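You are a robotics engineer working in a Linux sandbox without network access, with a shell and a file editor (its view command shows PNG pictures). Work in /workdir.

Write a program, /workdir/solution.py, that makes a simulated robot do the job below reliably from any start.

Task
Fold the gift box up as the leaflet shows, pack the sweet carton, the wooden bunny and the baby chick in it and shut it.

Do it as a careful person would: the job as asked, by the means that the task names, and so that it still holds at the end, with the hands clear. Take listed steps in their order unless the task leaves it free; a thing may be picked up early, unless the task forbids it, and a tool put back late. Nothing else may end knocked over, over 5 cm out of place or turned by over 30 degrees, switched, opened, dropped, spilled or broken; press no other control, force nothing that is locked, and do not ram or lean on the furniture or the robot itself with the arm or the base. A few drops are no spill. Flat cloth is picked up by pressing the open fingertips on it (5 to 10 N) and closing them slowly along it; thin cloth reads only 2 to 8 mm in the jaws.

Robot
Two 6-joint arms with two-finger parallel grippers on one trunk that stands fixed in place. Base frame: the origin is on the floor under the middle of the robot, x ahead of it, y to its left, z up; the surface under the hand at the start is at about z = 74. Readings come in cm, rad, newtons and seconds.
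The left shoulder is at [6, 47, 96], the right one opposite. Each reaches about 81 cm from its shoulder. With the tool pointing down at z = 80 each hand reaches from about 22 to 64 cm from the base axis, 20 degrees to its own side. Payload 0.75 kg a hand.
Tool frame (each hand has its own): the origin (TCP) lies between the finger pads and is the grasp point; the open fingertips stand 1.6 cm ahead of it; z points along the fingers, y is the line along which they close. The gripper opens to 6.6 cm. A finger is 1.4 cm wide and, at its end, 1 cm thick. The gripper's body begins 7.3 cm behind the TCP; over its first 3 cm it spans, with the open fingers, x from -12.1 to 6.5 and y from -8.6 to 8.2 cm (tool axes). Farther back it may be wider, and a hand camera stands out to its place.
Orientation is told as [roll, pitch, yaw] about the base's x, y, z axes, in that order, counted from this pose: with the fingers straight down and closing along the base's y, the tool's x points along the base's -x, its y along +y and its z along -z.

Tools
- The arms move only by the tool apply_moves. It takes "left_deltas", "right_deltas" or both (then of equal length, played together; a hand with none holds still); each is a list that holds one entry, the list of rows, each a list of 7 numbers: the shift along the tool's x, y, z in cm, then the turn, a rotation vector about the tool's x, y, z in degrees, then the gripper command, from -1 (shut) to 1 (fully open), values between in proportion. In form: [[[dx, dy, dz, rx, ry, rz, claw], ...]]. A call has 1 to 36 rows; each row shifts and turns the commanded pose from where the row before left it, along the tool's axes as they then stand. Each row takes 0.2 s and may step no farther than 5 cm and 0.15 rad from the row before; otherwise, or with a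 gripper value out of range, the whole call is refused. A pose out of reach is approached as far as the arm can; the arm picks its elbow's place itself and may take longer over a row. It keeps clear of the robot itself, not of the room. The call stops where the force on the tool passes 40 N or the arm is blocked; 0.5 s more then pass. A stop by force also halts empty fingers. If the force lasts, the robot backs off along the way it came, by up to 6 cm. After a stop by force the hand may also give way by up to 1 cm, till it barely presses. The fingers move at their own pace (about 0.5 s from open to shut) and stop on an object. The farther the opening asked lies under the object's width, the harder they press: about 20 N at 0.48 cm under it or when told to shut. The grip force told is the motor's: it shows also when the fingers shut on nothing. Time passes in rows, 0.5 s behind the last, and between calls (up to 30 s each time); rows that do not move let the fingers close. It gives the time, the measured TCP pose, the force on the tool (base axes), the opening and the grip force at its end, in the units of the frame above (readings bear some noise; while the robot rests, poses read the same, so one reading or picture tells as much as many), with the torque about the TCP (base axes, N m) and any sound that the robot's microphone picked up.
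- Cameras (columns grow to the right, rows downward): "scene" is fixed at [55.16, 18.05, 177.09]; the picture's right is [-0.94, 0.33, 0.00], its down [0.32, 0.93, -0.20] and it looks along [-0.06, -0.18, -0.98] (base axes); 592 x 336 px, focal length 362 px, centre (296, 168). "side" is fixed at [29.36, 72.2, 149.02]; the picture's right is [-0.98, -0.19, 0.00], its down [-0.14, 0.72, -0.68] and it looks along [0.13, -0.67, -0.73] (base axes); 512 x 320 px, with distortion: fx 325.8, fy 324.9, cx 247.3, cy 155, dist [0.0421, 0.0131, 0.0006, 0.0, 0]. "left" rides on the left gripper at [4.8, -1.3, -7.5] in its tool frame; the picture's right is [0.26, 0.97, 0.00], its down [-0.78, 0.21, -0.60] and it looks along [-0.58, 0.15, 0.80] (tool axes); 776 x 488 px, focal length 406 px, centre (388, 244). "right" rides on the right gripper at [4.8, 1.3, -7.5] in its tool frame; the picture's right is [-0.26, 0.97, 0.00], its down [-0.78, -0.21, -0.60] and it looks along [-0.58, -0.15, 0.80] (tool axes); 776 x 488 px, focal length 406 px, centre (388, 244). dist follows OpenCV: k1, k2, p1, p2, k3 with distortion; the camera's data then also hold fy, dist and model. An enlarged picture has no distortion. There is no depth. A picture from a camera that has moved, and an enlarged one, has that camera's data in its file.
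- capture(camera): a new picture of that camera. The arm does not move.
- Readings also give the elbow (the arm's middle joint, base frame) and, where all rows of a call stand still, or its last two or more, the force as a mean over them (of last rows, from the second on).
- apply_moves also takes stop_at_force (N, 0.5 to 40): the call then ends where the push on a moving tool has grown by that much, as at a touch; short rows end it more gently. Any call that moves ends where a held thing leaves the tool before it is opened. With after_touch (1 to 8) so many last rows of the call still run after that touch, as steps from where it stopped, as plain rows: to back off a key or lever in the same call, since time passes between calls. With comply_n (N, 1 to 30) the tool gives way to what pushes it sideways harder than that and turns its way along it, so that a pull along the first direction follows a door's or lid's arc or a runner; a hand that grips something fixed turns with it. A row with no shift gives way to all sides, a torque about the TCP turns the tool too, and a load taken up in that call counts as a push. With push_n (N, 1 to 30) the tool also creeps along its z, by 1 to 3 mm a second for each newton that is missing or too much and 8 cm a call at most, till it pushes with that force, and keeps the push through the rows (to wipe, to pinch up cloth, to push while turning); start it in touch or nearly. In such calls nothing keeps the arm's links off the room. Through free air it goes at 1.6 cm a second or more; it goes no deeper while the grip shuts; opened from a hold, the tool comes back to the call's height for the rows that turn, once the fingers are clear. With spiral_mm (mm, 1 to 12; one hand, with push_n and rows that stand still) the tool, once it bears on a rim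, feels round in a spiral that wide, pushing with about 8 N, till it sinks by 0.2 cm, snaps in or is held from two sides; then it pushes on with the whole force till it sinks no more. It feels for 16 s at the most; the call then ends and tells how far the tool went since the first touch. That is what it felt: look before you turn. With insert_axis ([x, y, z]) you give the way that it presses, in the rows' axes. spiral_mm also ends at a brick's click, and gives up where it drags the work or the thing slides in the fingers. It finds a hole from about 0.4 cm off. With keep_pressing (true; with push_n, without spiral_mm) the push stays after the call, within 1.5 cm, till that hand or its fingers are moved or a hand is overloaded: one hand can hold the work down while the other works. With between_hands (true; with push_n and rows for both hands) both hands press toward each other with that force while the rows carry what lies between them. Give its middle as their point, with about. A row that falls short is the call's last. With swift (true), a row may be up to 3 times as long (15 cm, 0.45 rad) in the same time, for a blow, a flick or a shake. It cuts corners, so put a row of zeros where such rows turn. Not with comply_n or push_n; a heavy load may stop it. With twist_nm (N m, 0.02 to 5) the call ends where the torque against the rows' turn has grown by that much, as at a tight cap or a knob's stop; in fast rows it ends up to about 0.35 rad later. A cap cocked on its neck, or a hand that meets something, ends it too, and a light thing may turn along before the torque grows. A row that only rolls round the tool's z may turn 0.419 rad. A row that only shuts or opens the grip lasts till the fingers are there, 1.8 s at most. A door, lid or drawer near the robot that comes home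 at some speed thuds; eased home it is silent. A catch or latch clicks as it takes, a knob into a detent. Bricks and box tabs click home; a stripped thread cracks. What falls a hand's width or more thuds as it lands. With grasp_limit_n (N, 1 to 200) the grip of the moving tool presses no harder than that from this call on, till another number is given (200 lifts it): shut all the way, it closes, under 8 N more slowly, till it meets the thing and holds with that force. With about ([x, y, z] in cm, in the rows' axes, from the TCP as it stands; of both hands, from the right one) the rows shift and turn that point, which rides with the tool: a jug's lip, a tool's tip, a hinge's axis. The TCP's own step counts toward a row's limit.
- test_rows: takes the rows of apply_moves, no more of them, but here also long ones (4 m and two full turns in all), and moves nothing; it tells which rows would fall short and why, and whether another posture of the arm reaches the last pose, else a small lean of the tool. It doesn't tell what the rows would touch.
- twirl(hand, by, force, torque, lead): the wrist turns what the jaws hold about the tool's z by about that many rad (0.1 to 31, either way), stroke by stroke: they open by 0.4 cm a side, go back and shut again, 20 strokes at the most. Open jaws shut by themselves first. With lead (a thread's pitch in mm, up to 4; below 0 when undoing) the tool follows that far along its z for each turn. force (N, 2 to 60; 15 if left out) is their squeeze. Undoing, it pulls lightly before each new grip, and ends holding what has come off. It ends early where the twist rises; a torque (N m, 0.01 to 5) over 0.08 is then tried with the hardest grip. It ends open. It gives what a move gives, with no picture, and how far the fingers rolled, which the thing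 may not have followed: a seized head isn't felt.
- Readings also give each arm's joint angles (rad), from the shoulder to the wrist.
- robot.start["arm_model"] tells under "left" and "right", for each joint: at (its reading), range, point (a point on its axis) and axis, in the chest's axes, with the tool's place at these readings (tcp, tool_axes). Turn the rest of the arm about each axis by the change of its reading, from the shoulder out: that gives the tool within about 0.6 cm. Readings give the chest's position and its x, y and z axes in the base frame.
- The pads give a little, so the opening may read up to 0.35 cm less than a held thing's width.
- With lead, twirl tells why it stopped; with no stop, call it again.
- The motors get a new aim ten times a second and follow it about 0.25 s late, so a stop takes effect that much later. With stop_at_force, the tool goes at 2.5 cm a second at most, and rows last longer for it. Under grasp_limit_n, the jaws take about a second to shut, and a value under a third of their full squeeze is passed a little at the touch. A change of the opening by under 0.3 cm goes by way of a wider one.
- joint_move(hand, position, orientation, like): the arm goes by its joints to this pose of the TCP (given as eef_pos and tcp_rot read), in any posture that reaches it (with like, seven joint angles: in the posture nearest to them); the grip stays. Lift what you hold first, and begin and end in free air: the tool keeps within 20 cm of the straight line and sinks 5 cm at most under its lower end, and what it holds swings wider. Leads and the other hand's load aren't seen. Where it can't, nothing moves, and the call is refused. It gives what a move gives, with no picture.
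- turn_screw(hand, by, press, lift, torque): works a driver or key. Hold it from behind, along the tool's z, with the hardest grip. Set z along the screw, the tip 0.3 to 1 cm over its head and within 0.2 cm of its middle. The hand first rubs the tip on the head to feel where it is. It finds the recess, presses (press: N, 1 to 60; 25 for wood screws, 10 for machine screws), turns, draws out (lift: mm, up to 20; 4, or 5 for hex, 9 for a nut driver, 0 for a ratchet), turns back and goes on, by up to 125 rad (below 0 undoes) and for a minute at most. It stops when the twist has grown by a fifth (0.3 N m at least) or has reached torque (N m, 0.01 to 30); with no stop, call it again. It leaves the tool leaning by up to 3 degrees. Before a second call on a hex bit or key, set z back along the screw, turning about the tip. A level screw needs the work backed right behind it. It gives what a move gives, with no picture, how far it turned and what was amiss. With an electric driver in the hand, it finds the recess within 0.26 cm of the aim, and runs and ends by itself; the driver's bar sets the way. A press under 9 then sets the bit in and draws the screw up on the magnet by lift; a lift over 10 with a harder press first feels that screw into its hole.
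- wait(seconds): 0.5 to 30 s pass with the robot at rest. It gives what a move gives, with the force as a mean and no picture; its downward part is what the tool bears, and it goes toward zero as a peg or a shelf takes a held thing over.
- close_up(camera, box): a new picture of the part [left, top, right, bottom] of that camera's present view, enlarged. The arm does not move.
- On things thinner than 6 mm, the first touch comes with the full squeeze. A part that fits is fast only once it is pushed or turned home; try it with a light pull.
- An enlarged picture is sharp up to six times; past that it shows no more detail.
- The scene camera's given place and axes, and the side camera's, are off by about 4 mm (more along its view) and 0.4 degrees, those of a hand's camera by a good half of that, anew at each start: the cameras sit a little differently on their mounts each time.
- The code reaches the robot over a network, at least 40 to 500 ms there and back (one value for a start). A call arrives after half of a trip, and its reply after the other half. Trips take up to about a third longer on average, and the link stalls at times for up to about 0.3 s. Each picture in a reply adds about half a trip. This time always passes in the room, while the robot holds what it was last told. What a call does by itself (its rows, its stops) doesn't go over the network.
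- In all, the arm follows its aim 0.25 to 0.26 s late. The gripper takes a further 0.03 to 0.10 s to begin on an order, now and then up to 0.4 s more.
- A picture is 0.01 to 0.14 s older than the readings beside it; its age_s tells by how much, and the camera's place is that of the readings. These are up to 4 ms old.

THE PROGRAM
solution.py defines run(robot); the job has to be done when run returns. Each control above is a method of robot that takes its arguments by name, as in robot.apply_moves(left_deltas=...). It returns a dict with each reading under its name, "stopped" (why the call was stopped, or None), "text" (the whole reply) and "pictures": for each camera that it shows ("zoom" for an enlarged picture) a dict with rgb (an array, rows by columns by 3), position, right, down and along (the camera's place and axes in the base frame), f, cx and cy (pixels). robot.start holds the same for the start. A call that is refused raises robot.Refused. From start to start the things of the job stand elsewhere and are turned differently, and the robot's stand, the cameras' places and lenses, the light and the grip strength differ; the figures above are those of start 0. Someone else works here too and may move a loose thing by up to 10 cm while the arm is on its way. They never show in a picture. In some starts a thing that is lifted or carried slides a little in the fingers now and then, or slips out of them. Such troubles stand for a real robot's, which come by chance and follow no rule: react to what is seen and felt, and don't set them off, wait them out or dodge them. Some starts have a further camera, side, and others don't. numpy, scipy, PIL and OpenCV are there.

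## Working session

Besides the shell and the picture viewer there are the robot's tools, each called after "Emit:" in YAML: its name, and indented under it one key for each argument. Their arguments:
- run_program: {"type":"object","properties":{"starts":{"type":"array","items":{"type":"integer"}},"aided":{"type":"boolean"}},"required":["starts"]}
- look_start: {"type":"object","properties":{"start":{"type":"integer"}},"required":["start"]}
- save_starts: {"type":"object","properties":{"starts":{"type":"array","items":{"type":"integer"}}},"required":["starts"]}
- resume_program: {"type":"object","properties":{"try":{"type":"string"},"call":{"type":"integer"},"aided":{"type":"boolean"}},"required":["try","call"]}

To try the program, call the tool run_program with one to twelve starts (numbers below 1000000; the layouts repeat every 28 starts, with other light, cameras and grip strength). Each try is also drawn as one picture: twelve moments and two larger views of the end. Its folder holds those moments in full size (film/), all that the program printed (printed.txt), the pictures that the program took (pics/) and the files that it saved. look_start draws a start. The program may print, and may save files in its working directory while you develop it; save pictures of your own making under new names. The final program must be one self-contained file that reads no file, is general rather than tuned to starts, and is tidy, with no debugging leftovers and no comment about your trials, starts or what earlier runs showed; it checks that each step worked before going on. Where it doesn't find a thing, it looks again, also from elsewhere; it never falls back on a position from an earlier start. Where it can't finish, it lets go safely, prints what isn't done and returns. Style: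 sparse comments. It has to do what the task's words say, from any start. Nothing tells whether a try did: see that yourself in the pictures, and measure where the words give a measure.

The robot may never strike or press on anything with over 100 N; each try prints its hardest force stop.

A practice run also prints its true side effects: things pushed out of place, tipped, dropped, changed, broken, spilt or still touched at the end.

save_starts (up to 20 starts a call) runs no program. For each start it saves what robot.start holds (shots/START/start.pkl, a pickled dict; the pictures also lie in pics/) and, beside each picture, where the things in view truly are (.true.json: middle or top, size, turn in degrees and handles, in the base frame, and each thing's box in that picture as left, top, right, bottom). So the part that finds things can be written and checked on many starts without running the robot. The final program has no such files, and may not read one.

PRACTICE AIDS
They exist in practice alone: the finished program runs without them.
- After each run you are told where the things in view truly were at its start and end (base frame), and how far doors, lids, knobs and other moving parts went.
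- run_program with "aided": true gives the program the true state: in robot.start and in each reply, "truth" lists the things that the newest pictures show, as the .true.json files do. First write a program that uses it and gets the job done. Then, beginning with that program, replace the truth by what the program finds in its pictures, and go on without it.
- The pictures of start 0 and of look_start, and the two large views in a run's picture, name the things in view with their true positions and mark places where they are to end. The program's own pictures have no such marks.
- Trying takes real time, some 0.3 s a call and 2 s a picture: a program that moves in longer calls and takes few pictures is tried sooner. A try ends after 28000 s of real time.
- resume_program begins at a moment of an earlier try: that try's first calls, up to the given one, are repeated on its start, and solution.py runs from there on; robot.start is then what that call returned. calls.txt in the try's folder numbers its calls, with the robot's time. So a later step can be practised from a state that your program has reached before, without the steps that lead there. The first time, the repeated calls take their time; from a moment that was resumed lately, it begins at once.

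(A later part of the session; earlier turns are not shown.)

Emit:
run_program:
  starts: [1,1014,1016,1017,1019,1022,1024,1025,1000,1003,1006,1015]
  aided: true

```text
start 1: the program ran to its end; ended at 1462 s after 598 calls; force stops 0; side effects: none; picture: runs/077_start1/film.png
truly, at the start (base frame, cm): gift box middle [32.3, 12.7, 74.1], turned -102.0 degrees; sweet carton middle [46.5, -21.9, 75.5], turned -67.0 degrees; gift box inside top [32.7, 12.6, 74.2], turned -102.0 degrees; wooden bunny middle [39.1, -25.5, 75.3], turned -157.0 degrees; baby chick middle [31.6, -28.3, 76.1], turned -67.0 degrees; gift box back wall middle [40.4, 10.9, 74.1], turned to -0.0 degrees (shut 90.0, open 0.0); gift box right back ear middle [37.9, 0.0, 74.1], turned to 0.0 degrees (shut 90.0, open 0.0); gift box right outer wall middle [29.7, 0.9, 74.1], turned to -0.0 degrees (shut 90.0, open 0.0); gift box right wall top middle [29.0, -2.3, 74.1], turned to 0.0 degrees (shut 90.0, open 0.0); gift box front wall middle [24.1, 14.4, 74.1], turned to 0.0 degrees (shut 90.0, open 0.0); gift box right front ear middle [21.9, 3.5, 74.1], turned to -0.0 degrees (shut 90.0, open 0.0); gift box right inner wall middle [28.4, -5.4, 74.1], turned to 0.0 degrees (shut 90.0, open 0.0); gift tray middle [39.1, -25.0, 74.5], turned -67.0 degrees; gift box right lid wing middle [46.4, -1.1, 74.1], turned to 0.0 degrees (shut 90.0, open 0.0); gift box lid middle [48.5, 9.2, 74.1], turned to -0.0 degrees (shut 90.0, open 0.0); gift box left back ear middle [42.6, 21.9, 74.1], turned to 0.0 degrees (shut 90.0, open 0.0)
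truly, at the end (base frame, cm): gift box middle [34.7, 2.0, 74.1], turned -78.0 degrees; sweet carton middle [35.9, -1.6, 75.3], turned -169.0 degrees; gift box inside top [35.1, 2.1, 74.2], turned -78.0 degrees; wooden bunny middle [35.9, 2.4, 75.1], turned -75.0 degrees; baby chick middle [34.3, 5.8, 75.9], turned -6.0 degrees; gift box left wall top middle [32.9, 10.7, 80.1], turned to 88.4 degrees (shut 90.0, open 0.0); gift box right wall top middle [36.5, -6.7, 80.1], turned to 88.8 degrees (shut 90.0, open 0.0); gift tray middle [39.1, -25.0, 74.5], turned -67.0 degrees; gift box left outer wall middle [32.8, 11.0, 77.1], turned to 89.5 degrees (shut 90.0, open 0.0); gift box left lid wing middle [33.4, 10.2, 77.6], turned to 89.0 degrees (shut 90.0, open 0.0); gift box left back ear middle [36.0, 11.4, 77.1], turned to 89.4 degrees (shut 90.0, open 0.0); gift box left inner wall middle [32.9, 10.5, 77.2], turned to 90.9 degrees (shut 90.0, open 0.0); gift box right front ear middle [33.5, -7.3, 77.0], turned to 89.5 degrees (shut 90.0, open 0.0); gift box left front ear middle [29.9, 10.1, 77.0], turned to 89.5 degrees (shut 90.0, open 0.0); gift box right outer wall middle [36.5, -6.9, 77.1], turned to 89.5 degrees (shut 90.0, open 0.0); gift box right inner wall middle [36.4, -6.4, 77.2], turned to 90.5 degrees (shut 90.0, open 0.0)
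truly, parts that move: gift box back wall turns from 90 (shut) to 0 (open) degrees: -0 at the start, -0 to 90.9 on the way, 86.9 at the end; gift box right back ear turns from 90 (shut) to 0 (open) degrees: 0 at the start, -6.4 to 150 on the way, 89.4 at the end; gift box right outer wall turns from 90 (shut) to 0 (open) degrees: -0 at the start, -0.1 to 90.5 on the way, 89.5 at the end; gift box right wall top turns from 90 (shut) to 0 (open) degrees: 0 at the start, -0.5 to 96.1 on the way, 88.8 at the end; gift box front wall turns from 90 (shut) to 0 (open) degrees: 0 at the start, 0 to 143.9 on the way, 88.7 at the end; gift box right front ear turns from 90 (shut) to 0 (open) degrees: -0 at the start, -6.6 to 145.3 on the way, 89.5 at the end; gift box right inner wall turns from 90 (shut) to 0 (open) degrees: 0 at the start, 0 to 107.6 on the way, 90.5 at the end; gift box right lid wing turns from 90 (shut) to 0 (open) degrees: 0 at the start, 0 to 157.5 on the way, 93.6 at the end

start 1014: the program ran to its end; ended at 542 s after 205 calls; force stops 0; side effects: gift box is still touched; picture: runs/077_start1014/film.png
truly, at the start (base frame, cm): gift box middle [26.1, 3.2, 74.1], turned -94.0 degrees; sweet carton middle [37.9, -34.2, 75.5], turned 155.0 degrees; gift box inside top [26.5, 3.2, 74.2], turned -94.0 degrees; wooden bunny middle [40.9, -26.5, 75.3], turned 65.0 degrees; baby chick middle [44.7, -19.4, 76.1], turned 155.0 degrees; gift tray middle [41.2, -26.9, 74.5], turned 155.0 degrees; gift box back wall middle [34.4, 2.6, 74.1], turned to -0.0 degrees (shut 90.0, open 0.0); gift box front wall middle [17.8, 3.8, 74.1], turned to 0.0 degrees (shut 90.0, open 0.0); gift box right back ear middle [33.5, -8.5, 74.1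], turned to 0.0 degrees (shut 90.0, open 0.0); gift box right outer wall middle [25.3, -8.9, 74.1], turned to -0.0 degrees (shut 90.0, open 0.0); gift box left back ear middle [35.0, 13.8, 74.1], turned to 0.0 degrees (shut 90.0, open 0.0); gift box left outer wall middle [26.9, 15.3, 74.1], turned to -0.0 degrees (shut 90.0, open 0.0); gift box lid middle [42.7, 2.1, 74.1], turned to -0.0 degrees (shut 90.0, open 0.0); gift box right wall top middle [25.1, -12.1, 74.1], turned to 0.0 degrees (shut 90.0, open 0.0); gift box right front ear middle [17.2, -7.4, 74.1], turned to -0.0 degrees (shut 90.0, open 0.0); gift box left wall top middle [27.1, 18.5, 74.1], turned to 0.0 degrees (shut 90.0, open 0.0)
truly, at the end (base frame, cm): gift box middle [25.7, 3.0, 74.1], turned -98.0 degrees; sweet carton middle [37.9, -34.2, 75.5], turned 155.0 degrees; gift box inside top [26.1, 2.9, 74.2], turned -98.0 degrees; wooden bunny middle [40.9, -26.5, 75.3], turned 65.0 degrees; baby chick middle [44.7, -19.4, 76.1], turned 155.0 degrees; gift box left outer wall middle [27.3, 14.9, 74.1], turned to 0.0 degrees (shut 90.0, open 0.0); gift box left wall top middle [27.8, 18.1, 74.1], turned to 0.0 degrees (shut 90.0, open 0.0); gift box left front ear middle [19.1, 15.2, 74.2], turned to 1.1 degrees (shut 90.0, open 0.0); gift box left back ear middle [35.0, 13.0, 75.4], turned to -1.0 degrees (shut 90.0, open 0.0); gift box left inner wall middle [28.2, 21.3, 74.1], turned to -0.0 degrees (shut 90.0, open 0.0); gift box front wall middle [17.5, 4.1, 74.1], turned to 0.3 degrees (shut 90.0, open 0.0); gift box back wall middle [33.6, 1.9, 75.5], turned to 28.6 degrees (shut 90.0, open 0.0); gift box left lid wing middle [41.6, 11.3, 80.6], turned to -13.1 degrees (shut 90.0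, open 0.0); gift box lid middle [39.7, 1.0, 80.9], turned to 19.3 degrees (shut 90.0, open 0.0); gift box right outer wall middle [24.1, -9.0, 74.1], turned to 0.2 degrees (shut 90.0, open 0.0); gift box right front ear middle [16.1, -7.0, 74.1], turned to 0.0 degrees (shut 90.0, open 0.0)
truly, parts that move: gift box back wall turns from 90 (shut) to 0 (open) degrees: -0 at the start, -0 to 73.4 on the way, 28.6 at the end; gift box front wall turns from 90 (shut) to 0 (open) degrees: 0 at the start, 0 to 0.4 on the way, 0.3 at the end; gift box right back ear turns from 90 (shut) to 0 (open) degrees: 0 at the start, 0 to 0 on the way, 0 at the end; gift box right outer wall turns from 90 (shut) to 0 (open) degrees: -0 at the start, -0 to 0.5 on the way, 0.2 at the end; gift box left back ear turns from 90 (shut) to 0 (open) degrees: 0 at the start, -1.3 to 0 on the way, -1 at the end; gift box left outer wall turns from 90 (shut) to 0 (open) degrees: -0 at the start, -0 to 0.7 on the way, 0 at the end; gift box lid turns from 90 (shut) to 0 (open) degrees: -0 at the start, -1.1 to 39.6 on the way, 19.3 at the end; gift box right wall top turns from 90 (shut) to 0 (open) degrees: 0 at the start, -0.1 to 0 on the way, -0.1 at the end

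start 1016: the program ran to its end; ended at 419 s after 180 calls; force stops 0; side effects: gift tray was pushed out of place; gift box is still touched; picture: runs/077_start1016/film.png
truly, at the start (base frame, cm): gift box middle [25.9, 2.6, 74.1], turned -110.0 degrees; sweet carton middle [36.5, -29.6, 75.5], turned 135.0 degrees; gift box inside top [26.3, 2.5, 74.2], turned -110.0 degrees; wooden bunny middle [41.9, -23.4, 75.4], turned 45.0 degrees; baby chick middle [47.9, -18.1, 76.3], turned 135.0 degrees; gift tray middle [42.1, -23.9, 74.6], turned 135.0 degrees; gift box left back ear middle [37.4, 10.3, 74.1], turned to -0.0 degrees (shut 90.0, open 0.0); gift box back wall middle [33.8, -0.2, 74.1], turned to -0.0 degrees (shut 90.0, open 0.0); gift box right lid wing middle [38.0, -12.9, 74.1], turned to 0.1 degrees (shut 90.0, open 0.0); gift box left outer wall middle [30.0, 14.0, 74.1], turned to -0.0 degrees (shut 90.0, open 0.0); gift box left lid wing middle [45.2, 6.8, 74.1], turned to -0.0 degrees (shut 90.0, open 0.0); gift box lid middle [41.5, -3.0, 74.1], turned to -0.0 degrees (shut 90.0, open 0.0); gift box left wall top middle [31.1, 17.0, 74.1], turned to 0.0 degrees (shut 90.0, open 0.0); gift box right back ear middle [29.8, -10.7, 74.1], turned to 0.0 degrees (shut 90.0, open 0.0); gift box left inner wall middle [32.2, 20.0, 74.1], turned to 0.0 degrees (shut 90.0, open 0.0); gift box left front ear middle [22.0, 15.9, 74.1], turned to -0.0 degrees (shut 90.0, open 0.0)
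truly, at the end (base frame, cm): gift box middle [25.9, 2.6, 74.1], turned -112.0 degrees; sweet carton middle [33.6, -28.2, 75.5], turned -180.0 degrees; gift box inside top [26.2, 2.4, 74.2], turned -112.0 degrees; wooden bunny middle [31.7, -24.8, 75.4], turned 104.0 degrees; baby chick middle [33.6, -19.0, 76.3], turned 174.0 degrees; gift box back wall middle [33.6, -0.6, 74.1], turned to 0.3 degrees (shut 90.0, open 0.0); gift box front wall middle [18.2, 5.7, 74.1], turned to 0.3 degrees (shut 90.0, open 0.0); gift box right outer wall middle [21.3, -8.6, 74.1], turned to 0.1 degrees (shut 90.0, open 0.0); gift box right back ear middle [29.2, -10.9, 74.1], turned to -0.0 degrees (shut 90.0, open 0.0); gift box left outer wall middle [30.4, 13.8, 74.1], turned to 0.0 degrees (shut 90.0, open 0.0); gift box left back ear middle [37.7, 9.9, 74.1], turned to 0.1 degrees (shut 90.0, open 0.0); gift box right front ear middle [14.1, -4.7, 74.1], turned to 0.2 degrees (shut 90.0, open 0.0); gift box right wall top middle [20.1, -11.6, 74.1], turned to -0.1 degrees (shut 90.0, open 0.0); gift box lid middle [41.2, -3.7, 74.1], turned to -0.4 degrees (shut 90.0, open 0.0); gift box left front ear middle [22.5, 16.1, 74.1], turned to 0.1 degrees (shut 90.0, open 0.0); gift box left wall top middle [31.7, 16.8, 74.1], turned to -0.1 degrees (shut 90.0, open 0.0)
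truly, parts that move: gift box left back ear turns from 90 (shut) to 0 (open) degrees: -0 at the start, -0 to 0.1 on the way, 0.1 at the end; gift box back wall turns from 90 (shut) to 0 (open) degrees: -0 at the start, -0 to 0.9 on the way, 0.3 at the end; gift box right lid wing turns from 90 (shut) to 0 (open) degrees: 0.1 at the start, 0.1 to 0.1 on the way, 0.1 at the end; gift box left outer wall turns from 90 (shut) to 0 (open) degrees: -0 at the start, -0 to 0.2 on the way, 0 at the end; gift box left lid wing turns from 90 (shut) to 0 (open) degrees: -0 at the start, -0.1 to 0.6 on the way, 0.4 at the end; gift box lid turns from 90 (shut) to 0 (open) degrees: -0 at the start, -1.3 to -0 on the way, -0.4 at the end; gift box left wall top turns from 90 (shut) to 0 (open) degrees: 0 at the start, -0.1 to 0 on the way, -0.1 at the end; gift box right back ear turns from 90 (shut) to 0 (open) degrees: 0 at the start, 0 to 0.3 on the way, -0 at the end

start 1017: the program ran to its end; ended at 1326 s after 576 calls; force stops 0; side effects: none; picture: runs/077_start1017/film.png
truly, at the start (base frame, cm): gift box middle [35.7, 10.9, 74.1], turned -107.0 degrees; sweet carton middle [51.1, -23.3, 75.5], turned -4.0 degrees; gift box inside top [36.1, 10.8, 74.2], turned -107.0 degrees; wooden bunny middle [50.9, -31.5, 75.3], turned -94.0 degrees; baby chick middle [49.9, -39.4, 76.1], turned -4.0 degrees; gift box right front ear middle [24.6, 2.7, 74.1], turned to -0.0 degrees (shut 90.0, open 0.0); gift box right outer wall middle [32.1, -0.7, 74.1], turned to -0.0 degrees (shut 90.0, open 0.0); gift box right wall top middle [31.1, -3.7, 74.1], turned to 0.0 degrees (shut 90.0, open 0.0); gift box front wall middle [27.8, 13.4, 74.1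], turned to 0.0 degrees (shut 90.0, open 0.0); gift box right inner wall middle [30.2, -6.8, 74.1], turned to 0.0 degrees (shut 90.0, open 0.0); gift box right back ear middle [40.2, -2.2, 74.1], turned to 0.0 degrees (shut 90.0, open 0.0); gift tray middle [50.5, -31.2, 74.5], turned -4.0 degrees; gift box back wall middle [43.7, 8.4, 74.1], turned to -0.0 degrees (shut 90.0, open 0.0); gift box left front ear middle [31.3, 24.0, 74.1], turned to -0.0 degrees (shut 90.0, open 0.0); gift box left outer wall middle [39.3, 22.4, 74.1], turned to -0.0 degrees (shut 90.0, open 0.0); gift box right lid wing middle [48.5, -4.1, 74.1], turned to 0.0 degrees (shut 90.0, open 0.0)
truly, at the end (base frame, cm): gift box middle [38.2, 2.0, 74.1], turned -83.0 degrees; sweet carton middle [38.8, -1.9, 75.3], turned 7.0 degrees; gift box inside top [38.6, 2.1, 74.2], turned -83.0 degrees; wooden bunny middle [39.1, 2.9, 75.1], turned -79.0 degrees; baby chick middle [38.4, 6.4, 75.9], turned 174.0 degrees; gift box right wall top middle [39.2, -6.8, 80.1], turned to 88.2 degrees (shut 90.0, open 0.0); gift box left wall top middle [37.1, 10.8, 80.1], turned to 89.8 degrees (shut 90.0, open 0.0); gift box right front ear middle [36.2, -7.1, 77.0], turned to 89.5 degrees (shut 90.0, open 0.0); gift box right outer wall middle [39.2, -7.0, 77.1], turned to 89.6 degrees (shut 90.0, open 0.0); gift box right lid wing middle [39.1, -6.2, 77.6], turned to 89.9 degrees (shut 90.0, open 0.0); gift box right inner wall middle [39.2, -6.5, 77.2], turned to 91.1 degrees (shut 90.0, open 0.0); gift box left outer wall middle [37.1, 11.1, 77.1], turned to 89.6 degrees (shut 90.0, open 0.0); gift box left lid wing middle [37.2, 10.2, 77.6], turned to 89.7 degrees (shut 90.0, open 0.0); gift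 box left inner wall middle [37.2, 10.5, 77.2], turned to 89.5 degrees (shut 90.0, open 0.0); gift box left front ear middle [34.1, 10.5, 77.0], turned to 89.5 degrees (shut 90.0, open 0.0); gift box left back ear middle [40.0, 11.2, 76.9], turned to 89.5 degrees (shut 90.0, open 0.0)
truly, parts that move: gift box right front ear turns from 90 (shut) to 0 (open) degrees: -0 at the start, -3.1 to 147.6 on the way, 89.5 at the end; gift box right outer wall turns from 90 (shut) to 0 (open) degrees: -0 at the start, -0.5 to 90.5 on the way, 89.6 at the end; gift box right wall top turns from 90 (shut) to 0 (open) degrees: 0 at the start, -0.6 to 94 on the way, 88.2 at the end; gift box front wall turns from 90 (shut) to 0 (open) degrees: 0 at the start, 0 to 140.3 on the way, 89 at the end; gift box right inner wall turns from 90 (shut) to 0 (open) degrees: 0 at the start, 0 to 108 on the way, 91.1 at the end; gift box right back ear turns from 90 (shut) to 0 (open) degrees: 0 at the start, -7.3 to 150 on the way, 89.5 at the end; gift box back wall turns from 90 (shut) to 0 (open) degrees: -0 at the start, -0 to 91.2 on the way, 91 at the end; gift box left front ear turns from 90 (shut) to 0 (open) degrees: -0 at the start, -3.1 to 148.6 on the way, 89.5 at the end

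start 1019: the program ran to its end; ended at 515 s after 222 calls; force stops 0; side effects: gift box front is still touched; picture: runs/077_start1019/film.png
truly, at the start (base frame, cm): gift box middle [31.2, 9.9, 74.1], turned -99.0 degrees; sweet carton middle [34.8, -34.3, 75.5], turned -173.0 degrees; gift box inside top [31.5, 9.9, 74.2], turned -99.0 degrees; wooden bunny middle [33.4, -26.2, 75.3], turned 97.0 degrees; baby chick middle [32.9, -18.2, 76.1], turned -173.0 degrees; gift tray middle [33.9, -26.4, 74.5], turned -173.0 degrees; gift box back wall middle [39.4, 8.7, 74.1], turned to -0.0 degrees (shut 90.0, open 0.0); gift box right back ear middle [37.6, -2.4, 74.1], turned to 0.0 degrees (shut 90.0, open 0.0); gift box right outer wall middle [29.3, -2.0, 74.1], turned to -0.0 degrees (shut 90.0, open 0.0); gift box lid middle [47.6, 7.4, 74.1], turned to -0.0 degrees (shut 90.0, open 0.0); gift box front wall middle [22.9, 11.2, 74.1], turned to 0.0 degrees (shut 90.0, open 0.0); gift box right wall top middle [28.8, -5.2, 74.1], turned to 0.0 degrees (shut 90.0, open 0.0); gift box left back ear middle [40.9, 19.7, 74.1], turned to 0.0 degrees (shut 90.0, open 0.0); gift box right lid wing middle [46.1, -3.0, 74.1], turned to 0.0 degrees (shut 90.0, open 0.0); gift box right front ear middle [21.4, 0.1, 74.1], turned to -0.0 degrees (shut 90.0, open 0.0); gift box left outer wall middle [33.0, 21.9, 74.1], turned to -0.0 degrees (shut 90.0, open 0.0)
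truly, at the end (base frame, cm): gift box middle [37.8, 11.8, 74.1], turned -82.0 degrees; sweet carton middle [34.8, -34.3, 75.5], turned -173.0 degrees; gift box inside top [38.2, 11.8, 74.2], turned -82.0 degrees; wooden bunny middle [33.4, -26.2, 75.3], turned 97.0 degrees; baby chick middle [32.9, -18.2, 76.1], turned -173.0 degrees; gift box front wall middle [32.5, 11.0, 77.1], turned to 90.4 degrees (shut 90.0, open 0.0); gift box right front ear middle [34.0, 0.0, 76.9], turned to -0.9 degrees (shut 90.0, open 0.0); gift box left front ear middle [33.6, 20.2, 76.9], turned to 87.2 degrees (shut 90.0, open 0.0); gift box back wall middle [43.7, 12.6, 77.0], turned to 78.0 degrees (shut 90.0, open 0.0); gift box right outer wall middle [39.5, -0.2, 74.1], turned to 0.1 degrees (shut 90.0, open 0.0); gift box lid middle [44.8, 12.8, 85.2], turned to 6.7 degrees (shut 90.0, open 0.0); gift box left back ear middle [40.1, 21.2, 77.4], turned to 85.6 degrees (shut 90.0, open 0.0); gift box right back ear middle [45.3, 1.5, 76.9], turned to -1.1 degrees (shut 90.0, open 0.0); gift box right wall top middle [39.9, -3.4, 74.1], turned to -0.3 degrees (shut 90.0, open 0.0); gift box left outer wall middle [36.1, 23.8, 74.1], turned to 0.0 degrees (shut 90.0, open 0.0); gift box right lid wing middle [46.3, 2.4, 85.3], turned to 0.0 degrees (shut 90.0, open 0.0)
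truly, parts that move: gift box back wall turns from 90 (shut) to 0 (open) degrees: -0 at the start, -0 to 90.4 on the way, 78 at the end; gift box right back ear turns from 90 (shut) to 0 (open) degrees: 0 at the start, -6.4 to 0 on the way, -1.1 at the end; gift box right outer wall turns from 90 (shut) to 0 (open) degrees: -0 at the start, -0.3 to 0.3 on the way, 0.1 at the end; gift box lid turns from 90 (shut) to 0 (open) degrees: -0 at the start, -2.1 to 20.7 on the way, 6.7 at the end; gift box front wall turns from 90 (shut) to 0 (open) degrees: 0 at the start, 0 to 142.5 on the way, 90.4 at the end; gift box right wall top turns from 90 (shut) to 0 (open) degrees: 0 at the start, -0.6 to 0 on the way, -0.3 at the end; gift box left back ear turns from 90 (shut) to 0 (open) degrees: 0 at the start, -1.4 to 145 on the way, 85.6 at the end; gift box right lid wing turns from 90 (shut) to 0 (open) degrees: 0 at the start, 0 to 0 on the way, 0 at the end

start 1022: the program ran to its end; ended at 442 s after 216 calls; force stops 2, the hardest at 40 N; side effects: gift box is still touched; chick tee is still touched; picture: runs/077_start1022/film.png
truly, at the start (base frame, cm): gift box middle [28.5, 5.3, 74.1], turned -112.0 degrees; sweet carton middle [41.8, -17.0, 75.7], turned 20.0 degrees; gift box inside top [28.9, 5.2, 74.2], turned -112.0 degrees; wooden bunny middle [45.0, -24.6, 75.4], turned -70.0 degrees; baby chick middle [47.3, -32.3, 76.2], turned 20.0 degrees; gift box front wall middle [20.8, 8.4, 74.1], turned to -0.0 degrees (shut 90.0, open 0.0); gift tray middle [44.5, -24.5, 74.6], turned 20.0 degrees; gift box back wall middle [36.3, 2.2, 74.1], turned to 0.0 degrees (shut 90.0, open 0.0); gift box left outer wall middle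 [33.0, 16.5, 74.1], turned to 0.0 degrees (shut 90.0, open 0.0); gift box left front ear middle [25.0, 18.7, 74.1], turned to 0.0 degrees (shut 90.0, open 0.0); gift box right outer wall middle [24.0, -5.9, 74.1], turned to 0.0 degrees (shut 90.0, open 0.0); gift box left back ear middle [40.2, 12.7, 74.1], turned to 0.0 degrees (shut 90.0, open 0.0); gift box left wall top middle [34.2, 19.5, 74.1], turned to -0.0 degrees (shut 90.0, open 0.0); gift box right back ear middle [32.0, -8.1, 74.1], turned to 0.0 degrees (shut 90.0, open 0.0); gift box right wall top middle [22.8, -8.9, 74.1], turned to -0.0 degrees (shut 90.0, open 0.0); gift box lid middle [43.9, -0.8, 74.1], turned to -0.0 degrees (shut 90.0, open 0.0)
truly, at the end (base frame, cm): gift box middle [28.6, 5.3, 74.1], turned -116.0 degrees; sweet carton middle [30.6, -22.7, 75.5], turned 44.0 degrees; gift box inside top [28.9, 5.1, 74.2], turned -116.0 degrees; wooden bunny middle [36.5, -28.1, 75.3], turned -46.0 degrees; baby chick middle [41.2, -34.2, 76.1], turned 36.0 degrees; gift box back wall middle [36.1, 1.7, 74.2], turned to 2.3 degrees (shut 90.0, open 0.0); gift box front wall middle [21.1, 8.9, 74.1], turned to 0.3 degrees (shut 90.0, open 0.0); gift box right outer wall middle [23.3, -5.6, 74.1], turned to 0.1 degrees (shut 90.0, open 0.0); gift box right back ear middle [31.1, -8.3, 74.2], turned to 0.0 degrees (shut 90.0, open 0.0); gift box right front ear middle [16.3, -1.3, 74.1], turned to 0.0 degrees (shut 90.0, open 0.0); gift box right wall top middle [21.9, -8.5, 74.1], turned to -0.1 degrees (shut 90.0, open 0.0); gift box left outer wall middle [33.8, 16.2, 74.1], turned to 0.2 degrees (shut 90.0, open 0.0); gift box left back ear middle [40.8, 11.9, 74.2], turned to 0.3 degrees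 (shut 90.0, open 0.0); gift box left front ear middle [26.0, 18.9, 74.1], turned to 0.3 degrees (shut 90.0, open 0.0); gift box lid middle [43.5, -1.8, 74.6], turned to 0.5 degrees (shut 90.0, open 0.0); gift box right inner wall middle [20.6, -11.4, 74.1], turned to -0.1 degrees (shut 90.0, open 0.0)
truly, parts that move: gift box front wall turns from 90 (shut) to 0 (open) degrees: -0 at the start, -0 to 0.3 on the way, 0.3 at the end; gift box back wall turns from 90 (shut) to 0 (open) degrees: 0 at the start, 0 to 2.3 on the way, 2.3 at the end; gift box left outer wall turns from 90 (shut) to 0 (open) degrees: 0 at the start, 0 to 0.3 on the way, 0.2 at the end; gift box left front ear turns from 90 (shut) to 0 (open) degrees: 0 at the start, 0 to 0.3 on the way, 0.3 at the end; gift box right outer wall turns from 90 (shut) to 0 (open) degrees: 0 at the start, 0 to 0.2 on the way, 0.1 at the end; gift box left back ear turns from 90 (shut) to 0 (open) degrees: 0 at the start, 0 to 0.3 on the way, 0.3 at the end; gift box left wall top turns from 90 (shut) to 0 (open) degrees: -0 at the start, -0.1 to -0 on the way, -0.1 at the end; gift box right back ear turns from 90 (shut) to 0 (open) degrees: 0 at the start, 0 to 0.1 on the way, 0 at the end

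start 1024: the program ran to its end; ended at 1517 s after 732 calls; force stops 1, the hardest at 40 N; side effects: none; picture: runs/077_start1024/film.png
truly, at the start (base frame, cm): gift box middle [33.9, 8.1, 74.1], turned -113.0 degrees; sweet carton middle [44.3, -38.0, 75.5], turned 95.0 degrees; gift box inside top [34.3, 7.9, 74.2], turned -113.0 degrees; wooden bunny middle [52.4, -36.8, 75.3], turned 5.0 degrees; baby chick middle [60.4, -36.5, 76.1], turned 95.0 degrees; gift box right outer wall middle [29.1, -3.0, 74.1], turned to -0.0 degrees (shut 90.0, open 0.0); gift box right wall top middle [27.8, -6.0, 74.1], turned to 0.0 degrees (shut 90.0, open 0.0); gift box right front ear middle [22.0, 1.1, 74.1], turned to -0.0 degrees (shut 90.0, open 0.0); gift box right inner wall middle [26.6, -8.9, 74.1], turned to 0.0 degrees (shut 90.0, open 0.0); gift box right back ear middle [37.0, -5.4, 74.1], turned to 0.0 degrees (shut 90.0, open 0.0); gift box front wall middle [26.3, 11.4, 74.1], turned to 0.0 degrees (shut 90.0, open 0.0); gift box back wall middle [41.6, 4.8, 74.1], turned to -0.0 degrees (shut 90.0, open 0.0); gift box right lid wing middle [45.1, -8.2, 74.1], turned to 0.0 degrees (shut 90.0, open 0.0); gift box lid middle [49.2, 1.5, 74.1], turned to -0.0 degrees (shut 90.0, open 0.0); gift box left outer wall middle [38.7, 19.2, 74.1], turned to -0.0 degrees (shut 90.0, open 0.0); gift box left front ear middle [30.8, 21.6, 74.1], turned to -0.0 degrees (shut 90.0, open 0.0)
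truly, at the end (base frame, cm): gift box middle [38.9, 3.0, 74.1], turned -81.0 degrees; sweet carton middle [41.1, -2.4, 75.3], turned -162.0 degrees; gift box inside top [39.3, 3.0, 74.2], turned -81.0 degrees; wooden bunny middle [40.5, 2.8, 75.1], turned -83.0 degrees; baby chick middle [39.0, 7.3, 75.9], turned 114.0 degrees; blue t-shirt middle [36.0, -68.8, 76.3]; gift tray middle [52.2, -37.2, 74.5], turned 95.0 degrees; checked napkin middle [56.5, -65.1, 75.5]
truly, parts that move: gift box right outer wall turns from 90 (shut) to 0 (open) degrees: -0 at the start, -0.1 to 90.4 on the way, 89.5 at the end; gift box right wall top turns from 90 (shut) to 0 (open) degrees: 0 at the start, -0.5 to 92.9 on the way, 88.5 at the end; gift box right front ear turns from 90 (shut) to 0 (open) degrees: -0 at the start, -5 to 146.5 on the way, 89.5 at the end; gift box right inner wall turns from 90 (shut) to 0 (open) degrees: 0 at the start, 0 to 108.3 on the way, 90.8 at the end; gift box right back ear turns from 90 (shut) to 0 (open) degrees: 0 at the start, -6.4 to 151.9 on the way, 89.5 at the end; gift box front wall turns from 90 (shut) to 0 (open) degrees: 0 at the start, 0 to 142.2 on the way, 89.4 at the end; gift box back wall turns from 90 (shut) to 0 (open) degrees: -0 at the start, -0 to 91.4 on the way, 88.7 at the end; gift box right lid wing turns from 90 (shut) to 0 (open) degrees: 0 at the start, -0.1 to 0 on the way, -0 at the end

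start 1025: the program ran to its end; ended at 1406 s after 615 calls; force stops 0; side effects: none; picture: runs/077_start1025/film.png
truly, at the start (base frame, cm): gift box middle [32.6, 5.6, 74.1], turned -70.0 degrees; sweet carton middle [47.6, -31.8, 75.5], turned -92.0 degrees; gift box inside top [32.9, 5.8, 74.2], turned -70.0 degrees; wooden bunny middle [39.4, -31.9, 75.3], turned 178.0 degrees; baby chick middle [31.4, -31.1, 76.1], turned -92.0 degrees; gift tray middle [39.6, -31.5, 74.5], turned -92.0 degrees; gift box front wall middle [24.7, 2.8, 74.1], turned to 0.0 degrees (shut 90.0, open 0.0); gift box right front ear middle [28.7, -7.7, 74.1], turned to -0.0 degrees (shut 90.0, open 0.0); gift box right outer wall middle [36.7, -5.7, 74.1], turned to -0.0 degrees (shut 90.0, open 0.0); gift box left front ear middle [21.0, 13.4, 74.1], turned to -0.0 degrees (shut 90.0, open 0.0); gift box back wall middle [40.4, 8.5, 74.1], turned to -0.0 degrees (shut 90.0, open 0.0); gift box left outer wall middle [28.4, 17.0, 74.1], turned to -0.0 degrees (shut 90.0, open 0.0); gift box right wall top middle [37.8, -8.8, 74.1], turned to 0.0 degrees (shut 90.0, open 0.0); gift box right back ear middle [44.1, -2.1, 74.1], turned to 0.0 degrees (shut 90.0, open 0.0); gift box left wall top middle [27.3, 20.1, 74.1], turned to 0.0 degrees (shut 90.0, open 0.0); gift box left back ear middle [36.4, 19.0, 74.1], turned to 0.0 degrees (shut 90.0, open 0.0)
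truly, at the end (base frame, cm): gift box middle [38.0, 1.3, 74.1], turned -83.0 degrees; sweet carton middle [38.9, -2.5, 75.3], turned -173.0 degrees; gift box inside top [38.4, 1.4, 74.2], turned -83.0 degrees; wooden bunny middle [38.9, 2.5, 75.1], turned -76.0 degrees; baby chick middle [38.6, 5.7, 75.9], turned 178.0 degrees; gift box left wall top middle [36.9, 10.1, 80.1], turned to 88.5 degrees (shut 90.0, open 0.0); gift box right wall top middle [39.2, -7.5, 80.1], turned to 88.2 degrees (shut 90.0, open 0.0); gift box left outer wall middle [36.9, 10.3, 77.1], turned to 89.6 degrees (shut 90.0, open 0.0); gift box right front ear middle [36.2, -7.9, 77.0], turned to 89.5 degrees (shut 90.0, open 0.0); gift box left lid wing middle [36.9, 9.5, 77.6], turned to 90.2 degrees (shut 90.0, open 0.0); gift box left inner wall middle [36.9, 9.8, 77.2], turned to 90.9 degrees (shut 90.0, open 0.0); gift box right outer wall middle [39.2, -7.7, 77.1], turned to 89.6 degrees (shut 90.0, open 0.0); gift tray middle [39.6, -31.5, 74.5], turned -92.0 degrees; gift box right lid wing middle [39.0, -6.8, 77.6], turned to 91.9 degrees (shut 90.0, open 0.0); gift box left back ear middle [39.8, 10.5, 76.9], turned to 89.5 degrees (shut 90.0, open 0.0); gift box right inner wall middle [39.1, -7.2, 77.2], turned to 91.1 degrees (shut 90.0, open 0.0)
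truly, parts that move: gift box front wall turns from 90 (shut) to 0 (open) degrees: 0 at the start, 0 to 141.1 on the way, 89.2 at the end; gift box right front ear turns from 90 (shut) to 0 (open) degrees: -0 at the start, -4 to 149.1 on the way, 89.5 at the end; gift box right outer wall turns from 90 (shut) to 0 (open) degrees: -0 at the start, -0.7 to 90.5 on the way, 89.6 at the end; gift box left front ear turns from 90 (shut) to 0 (open) degrees: -0 at the start, -4 to 149.4 on the way, 89.5 at the end; gift box back wall turns from 90 (shut) to 0 (open) degrees: -0 at the start, -0 to 91.2 on the way, 91.2 at the end; gift box left outer wall turns from 90 (shut) to 0 (open) degrees: -0 at the start, -0.1 to 90.5 on the way, 89.6 at the end; gift box right wall top turns from 90 (shut) to 0 (open) degrees: 0 at the start, -0.7 to 91.1 on the way, 88.2 at the end; gift box right back ear turns from 90 (shut) to 0 (open) degrees: 0 at the start, -6.4 to 150.8 on the way, 89.5 at the end

start 1000: the program ran to its end; ended at 514 s after 214 calls; force stops 0; side effects: gift box front is still touched; picture: runs/077_start1000/film.png
truly, at the start (base frame, cm): gift box middle [25.9, 13.3, 74.1], turned -100.0 degrees; sweet carton middle [32.0, -19.9, 75.5], turned 93.0 degrees; gift box inside top [26.3, 13.3, 74.2], turned -100.0 degrees; wooden bunny middle [40.1, -19.1, 75.3], turned 3.0 degrees; baby chick middle [48.1, -19.1, 76.1], turned 93.0 degrees; gift tray middle [39.9, -19.5, 74.5], turned 93.0 degrees; gift box back wall middle [34.2, 11.9, 74.1], turned to -0.0 degrees (shut 90.0, open 0.0); gift box lid middle [42.3, 10.5, 74.1], turned to -0.0 degrees (shut 90.0, open 0.0); gift box right back ear middle [32.1, 0.9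, 74.1], turned to 0.0 degrees (shut 90.0, open 0.0); gift box right lid wing middle [40.6, 0.1, 74.1], turned to 0.0 degrees (shut 90.0, open 0.0); gift box right outer wall middle [23.8, 1.4, 74.1], turned to -0.0 degrees (shut 90.0, open 0.0); gift box left back ear middle [35.9, 22.9, 74.1], turned to 0.0 degrees (shut 90.0, open 0.0); gift box left lid wing middle [44.2, 20.8, 74.1], turned to 0.0 degrees (shut 90.0, open 0.0); gift box right wall top middle [23.3, -1.8, 74.1], turned to 0.0 degrees (shut 90.0, open 0.0); gift box left outer wall middle [28.0, 25.2, 74.1], turned to -0.0 degrees (shut 90.0, open 0.0); gift box front wall middle [17.8, 14.8, 74.1], turned to 0.0 degrees (shut 90.0, open 0.0)
truly, at the end (base frame, cm): gift box middle [34.9, 13.4, 74.1], turned -94.0 degrees; sweet carton middle [32.0, -19.9, 75.5], turned 93.0 degrees; gift box inside top [35.3, 13.4, 74.2], turned -94.0 degrees; wooden bunny middle [40.1, -19.1, 75.3], turned 3.0 degrees; baby chick middle [48.1, -19.1, 76.1], turned 93.0 degrees; gift box front wall middle [29.5, 13.8, 77.1], turned to 90.2 degrees (shut 90.0, open 0.0); gift box right front ear middle [28.8, 2.6, 76.9], turned to -1.0 degrees (shut 90.0, open 0.0); gift box back wall middle [40.9, 13.1, 77.0], turned to 77.2 degrees (shut 90.0, open 0.0); gift box right outer wall middle [34.1, 1.4, 74.1], turned to 0.3 degrees (shut 90.0, open 0.0); gift box left front ear middle [30.2, 25.0, 76.9], turned to -0.9 degrees (shut 90.0, open 0.0); gift box lid middle [42.0, 13.0, 85.2], turned to 7.3 degrees (shut 90.0, open 0.0); gift box right back ear middle [40.1, 1.9, 76.9], turned to -1.1 degrees (shut 90.0, open 0.0); gift box left back ear middle [39.1, 22.2, 77.4], turned to 86.9 degrees (shut 90.0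, open 0.0); gift box right wall top middle [33.9, -1.9, 74.1], turned to -0.6 degrees (shut 90.0, open 0.0); gift box right lid wing middle [41.4, 2.5, 85.3], turned to 0.1 degrees (shut 90.0, open 0.0); gift box left outer wall middle [35.6, 25.5, 74.1], turned to 0.1 degrees (shut 90.0, open 0.0)
truly, parts that move: gift box back wall turns from 90 (shut) to 0 (open) degrees: -0 at the start, -0 to 89.2 on the way, 77.2 at the end; gift box lid turns from 90 (shut) to 0 (open) degrees: -0 at the start, -0.8 to 21.6 on the way, 7.3 at the end; gift box right back ear turns from 90 (shut) to 0 (open) degrees: 0 at the start, -6.4 to 0.3 on the way, -1.1 at the end; gift box right lid wing turns from 90 (shut) to 0 (open) degrees: 0 at the start, 0 to 0.2 on the way, 0.1 at the end; gift box right outer wall turns from 90 (shut) to 0 (open) degrees: -0 at the start, -0.1 to 0.6 on the way, 0.3 at the end; gift box left back ear turns from 90 (shut) to 0 (open) degrees: 0 at the start, -1.7 to 146.9 on the way, 86.9 at the end; gift box left lid wing turns from 90 (shut) to 0 (open) degrees: 0 at the start, -16.2 to 0 on the way, -3.8 at the end; gift box right wall top turns from 90 (shut) to 0 (open) degrees: 0 at the start, -0.6 to 0.1 on the way, -0.6 at the end

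start 1003: the program ran to its end; ended at 362 s after 187 calls; force stops 0; side effects: gift box is still touched; gift box front is still touched; picture: runs/077_start1003/film.png
truly, at the start (base frame, cm): gift box middle [37.1, 17.2, 74.1], turned -82.0 degrees; sweet carton middle [29.5, -20.2, 75.5], turned 84.0 degrees; gift box inside top [37.5, 17.3, 74.2], turned -82.0 degrees; wooden bunny middle [37.7, -20.7, 75.3], turned -6.0 degrees; baby chick middle [45.6, -22.0, 76.1], turned 84.0 degrees; gift tray middle [37.4, -21.1, 74.5], turned 84.0 degrees; gift box right front ear middle [30.5, 5.0, 74.1], turned to -0.0 degrees (shut 90.0, open 0.0); gift box front wall middle [28.8, 16.1, 74.1], turned to 0.0 degrees (shut 90.0, open 0.0); gift box right outer wall middle [38.8, 5.3, 74.1], turned to -0.0 degrees (shut 90.0, open 0.0); gift box right wall top middle [39.2, 2.1, 74.1], turned to 0.0 degrees (shut 90.0, open 0.0); gift box right inner wall middle [39.7, -1.1, 74.1], turned to 0.0 degrees (shut 90.0, open 0.0); gift box left front ear middle [27.4, 27.2, 74.1], turned to -0.0 degrees (shut 90.0, open 0.0); gift box right back ear middle [46.7, 7.3, 74.1], turned to 0.0 degrees (shut 90.0, open 0.0); gift box back wall middle [45.3, 18.4, 74.1], turned to -0.0 degrees (shut 90.0, open 0.0); gift box left outer wall middle [35.4, 29.2, 74.1], turned to -0.0 degrees (shut 90.0, open 0.0); gift box left wall top middle [34.9, 32.4, 74.1], turned to 0.0 degrees (shut 90.0, open 0.0)
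truly, at the end (base frame, cm): gift box middle [39.5, 15.4, 74.1], turned -101.0 degrees; sweet carton middle [29.5, -20.2, 75.5], turned 84.0 degrees; gift box inside top [39.9, 15.3, 74.2], turned -101.0 degrees; wooden bunny middle [37.7, -20.7, 75.3], turned -6.0 degrees; baby chick middle [45.6, -22.0, 76.1], turned 84.0 degrees; gift box right outer wall middle [37.2, 3.5, 74.1], turned to 0.0 degrees (shut 90.0, open 0.0); gift box right front ear middle [29.3, 5.9, 74.1], turned to 0.1 degrees (shut 90.0, open 0.0); gift box right wall top middle [36.6, 0.3, 74.1], turned to -0.0 degrees (shut 90.0, open 0.0); gift box front wall middle [31.3, 16.9, 74.1], turned to 0.3 degrees (shut 90.0, open 0.0); gift box right back ear middle [45.4, 2.8, 74.1], turned to 0.0 degrees (shut 90.0, open 0.0); gift box back wall middle [47.7, 13.8, 74.1], turned to 0.1 degrees (shut 90.0, open 0.0); gift box right inner wall middle [36.0, -2.8, 74.1], turned to -0.0 degrees (shut 90.0, open 0.0); gift box right lid wing middle [53.9, 1.9, 74.1], turned to 0.0 degrees (shut 90.0, open 0.0); gift box left outer wall middle [41.7, 27.2, 74.1], turned to 0.4 degrees (shut 90.0, open 0.0); gift box lid middle [55.8, 12.3, 74.1], turned to 0.0 degrees (shut 90.0, open 0.0); gift box left front ear middle [33.5, 27.9, 74.1], turned to -0.0 degrees (shut 90.0, open 0.0)
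truly, parts that move: gift box right front ear turns from 90 (shut) to 0 (open) degrees: -0 at the start, -0 to 0.1 on the way, 0.1 at the end; gift box front wall turns from 90 (shut) to 0 (open) degrees: 0 at the start, 0 to 0.3 on the way, 0.3 at the end; gift box right outer wall turns from 90 (shut) to 0 (open) degrees: -0 at the start, -0 to 0.1 on the way, 0 at the end; gift box right wall top turns from 90 (shut) to 0 (open) degrees: 0 at the start, 0 to 0 on the way, -0 at the end; gift box right inner wall turns from 90 (shut) to 0 (open) degrees: 0 at the start, 0 to 0 on the way, -0 at the end; gift box left front ear turns from 90 (shut) to 0 (open) degrees: -0 at the start, -0 to -0 on the way, -0 at the end; gift box right back ear turns from 90 (shut) to 0 (open) degrees: 0 at the start, 0 to 0 on the way, 0 at the end; gift box back wall turns from 90 (shut) to 0 (open) degrees: -0 at the start, -0 to 0.3 on the way, 0.1 at the end

start 1006: the program ran to its end; ended at 1527 s after 730 calls; force stops 0; side effects: gift box front is still touched; picture: runs/077_start1006/film.png
truly, at the start (base frame, cm): gift box middle [33.0, 20.3, 74.1], turned -101.0 degrees; sweet carton middle [37.9, -16.3, 75.5], turned 95.0 degrees; gift box inside top [33.4, 20.2, 74.2], turned -101.0 degrees; wooden bunny middle [46.0, -15.2, 75.3], turned 5.0 degrees; baby chick middle [54.0, -15.0, 76.1], turned 95.0 degrees; gift box right outer wall middle [30.7, 8.4, 74.1], turned to -0.0 degrees (shut 90.0, open 0.0); gift box right back ear middle [39.0, 7.7, 74.1], turned to 0.0 degrees (shut 90.0, open 0.0); gift box right wall top middle [30.1, 5.2, 74.1], turned to 0.0 degrees (shut 90.0, open 0.0); gift box back wall middle [41.2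, 18.7, 74.1], turned to -0.0 degrees (shut 90.0, open 0.0); gift box right front ear middle [22.9, 10.8, 74.1], turned to -0.0 degrees (shut 90.0, open 0.0); gift box front wall middle [24.8, 21.8, 74.1], turned to 0.0 degrees (shut 90.0, open 0.0); gift box right inner wall middle [29.5, 2.1, 74.1], turned to 0.0 degrees (shut 90.0, open 0.0); gift tray middle [45.9, -15.6, 74.5], turned 95.0 degrees; gift box right lid wing middle [47.5, 6.8, 74.1], turned to 0.0 degrees (shut 90.0, open 0.0); gift box lid middle [49.3, 17.2, 74.1], turned to -0.0 degrees (shut 90.0, open 0.0); gift box left outer wall middle [35.3, 32.2, 74.1], turned to -0.0 degrees (shut 90.0, open 0.0)
truly, at the end (base frame, cm): gift box middle [32.9, 5.9, 74.1], turned -82.0 degrees; sweet carton middle [37.9, -16.3, 75.5], turned 95.0 degrees; gift box inside top [33.3, 5.9, 74.2], turned -82.0 degrees; wooden bunny middle [46.0, -15.2, 75.3], turned 5.0 degrees; baby chick middle [54.0, -15.0, 76.1], turned 95.0 degrees; gift box front wall middle [27.6, 5.2, 77.1], turned to 89.9 degrees (shut 90.0, open 0.0); gift box right front ear middle [31.2, -3.3, 76.9], turned to 89.5 degrees (shut 90.0, open 0.0); gift box right inner wall middle [34.1, -2.6, 77.2], turned to 91.0 degrees (shut 90.0, open 0.0); gift box right wall top middle [34.2, -2.9, 80.1], turned to 88.3 degrees (shut 90.0, open 0.0); gift box right outer wall middle [34.2, -3.1, 77.1], turned to 89.5 degrees (shut 90.0, open 0.0); gift box right back ear middle [37.4, -2.5, 77.1], turned to 89.4 degrees (shut 90.0, open 0.0); gift box back wall middle [38.5, 6.6, 77.1], turned to 84.9 degrees (shut 90.0, open 0.0); gift box left front ear middle [28.7, 14.4, 76.9], turned to 85.9 degrees (shut 90.0, open 0.0); gift box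 lid middle [38.6, 6.7, 85.3], turned to 7.2 degrees (shut 90.0, open 0.0); gift box left back ear middle [35.0, 15.3, 77.1], turned to 85.2 degrees (shut 90.0, open 0.0); gift box right lid wing middle [40.0, -3.7, 85.4], turned to 0.0 degrees (shut 90.0, open 0.0)
truly, parts that move: gift box right outer wall turns from 90 (shut) to 0 (open) degrees: -0 at the start, -0.2 to 90.6 on the way, 89.5 at the end; gift box right back ear turns from 90 (shut) to 0 (open) degrees: 0 at the start, -6.4 to 149.2 on the way, 89.4 at the end; gift box right wall top turns from 90 (shut) to 0 (open) degrees: 0 at the start, -0.7 to 94 on the way, 88.3 at the end; gift box back wall turns from 90 (shut) to 0 (open) degrees: -0 at the start, -0 to 90 on the way, 84.9 at the end; gift box right front ear turns from 90 (shut) to 0 (open) degrees: -0 at the start, -4.7 to 164.7 on the way, 89.5 at the end; gift box front wall turns from 90 (shut) to 0 (open) degrees: 0 at the start, 0 to 141.9 on the way, 89.9 at the end; gift box right inner wall turns from 90 (shut) to 0 (open) degrees: 0 at the start, 0 to 105.9 on the way, 91 at the end; gift box right lid wing turns from 90 (shut) to 0 (open) degrees: 0 at the start, 0 to 0 on the way, 0 at the end

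start 1015: the program ran to its end; ended at 1353 s after 553 calls; force stops 0; side effects: none; picture: runs/077_start1015/film.png
truly, at the start (base frame, cm): gift box middle [37.9, 15.8, 74.1], turned -98.0 degrees; sweet carton middle [40.5, -30.1, 75.5], turned 90.0 degrees; gift box inside top [38.3, 15.7, 74.2], turned -98.0 degrees; wooden bunny middle [48.7, -29.6, 75.3], turned 0.0 degrees; baby chick middle [56.7, -30.1, 76.1], turned 90.0 degrees; gift tray middle [48.5, -30.1, 74.5], turned 90.0 degrees; gift box right front ear middle [28.3, 5.8, 74.1], turned to -0.0 degrees (shut 90.0, open 0.0); gift box right outer wall middle [36.3, 3.8, 74.1], turned to -0.0 degrees (shut 90.0, open 0.0); gift box right wall top middle [35.9, 0.6, 74.1], turned to 0.0 degrees (shut 90.0, open 0.0); gift box front wall middle [29.7, 16.9, 74.1], turned to 0.0 degrees (shut 90.0, open 0.0); gift box right inner wall middle [35.4, -2.6, 74.1], turned to 0.0 degrees (shut 90.0, open 0.0); gift box right back ear middle [44.5, 3.6, 74.1], turned to 0.0 degrees (shut 90.0, open 0.0); gift box back wall middle [46.2, 14.6, 74.1], turned to -0.0 degrees (shut 90.0, open 0.0); gift box left front ear middle [31.3, 28.0, 74.1], turned to -0.0 degrees (shut 90.0, open 0.0); gift box left outer wall middle [39.6, 27.8, 74.1], turned to -0.0 degrees (shut 90.0, open 0.0); gift box right lid wing middle [53.1, 3.1, 74.1], turned to 0.0 degrees (shut 90.0, open 0.0)
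truly, at the end (base frame, cm): gift box middle [37.8, 1.1, 74.1], turned -80.0 degrees; sweet carton middle [38.9, -2.2, 75.3], turned -171.0 degrees; gift box inside top [38.1, 1.1, 74.2], turned -80.0 degrees; wooden bunny middle [39.1, 1.8, 75.1], turned -79.0 degrees; baby chick middle [37.6, 7.2, 75.4], turned -9.0 degrees; gift box right wall top middle [39.3, -7.7, 80.1], turned to 87.0 degrees (shut 90.0, open 0.0); gift box left wall top middle [36.2, 9.8, 80.1], turned to 89.8 degrees (shut 90.0, open 0.0); gift box right front ear middle [36.3, -8.2, 77.0], turned to 89.5 degrees (shut 90.0, open 0.0); gift box right outer wall middle [39.3, -7.9, 77.1], turned to 89.5 degrees (shut 90.0, open 0.0); gift box left outer wall middle [36.2, 10.0, 77.1], turned to 89.5 degrees (shut 90.0, open 0.0); gift box left lid wing middle [36.8, 9.3, 77.6], turned to 89.0 degrees (shut 90.0, open 0.0); gift box right inner wall middle [39.2, -7.4, 77.2], turned to 92.3 degrees (shut 90.0, open 0.0); gift box right lid wing middle [39.7, -6.9, 77.6], turned to 92.4 degrees (shut 90.0, open 0.0); gift box left inner wall middle [36.3, 9.5, 77.2], turned to 89.5 degrees (shut 90.0, open 0.0); gift box left back ear middle [39.4, 10.4, 77.1], turned to 89.4 degrees (shut 90.0, open 0.0); gift box left front ear middle [33.2, 9.3, 77.0], turned to 89.5 degrees (shut 90.0, open 0.0)
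truly, parts that move: gift box right front ear turns from 90 (shut) to 0 (open) degrees: -0 at the start, -6.4 to 147.9 on the way, 89.5 at the end; gift box right outer wall turns from 90 (shut) to 0 (open) degrees: -0 at the start, -0.1 to 90.3 on the way, 89.5 at the end; gift box right wall top turns from 90 (shut) to 0 (open) degrees: 0 at the start, -0.6 to 88.5 on the way, 87 at the end; gift box front wall turns from 90 (shut) to 0 (open) degrees: 0 at the start, 0 to 143.5 on the way, 88.9 at the end; gift box right inner wall turns from 90 (shut) to 0 (open) degrees: 0 at the start, 0 to 107.9 on the way, 92.3 at the end; gift box right back ear turns from 90 (shut) to 0 (open) degrees: 0 at the start, -6.5 to 149.2 on the way, 89.4 at the end; gift box back wall turns from 90 (shut) to 0 (open) degrees: -0 at the start, -0 to 91.7 on the way, 85.7 at the end; gift box left front ear turns from 90 (shut) to 0 (open) degrees: -0 at the start, -6.4 to 147.2 on the way, 89.5 at the end
```

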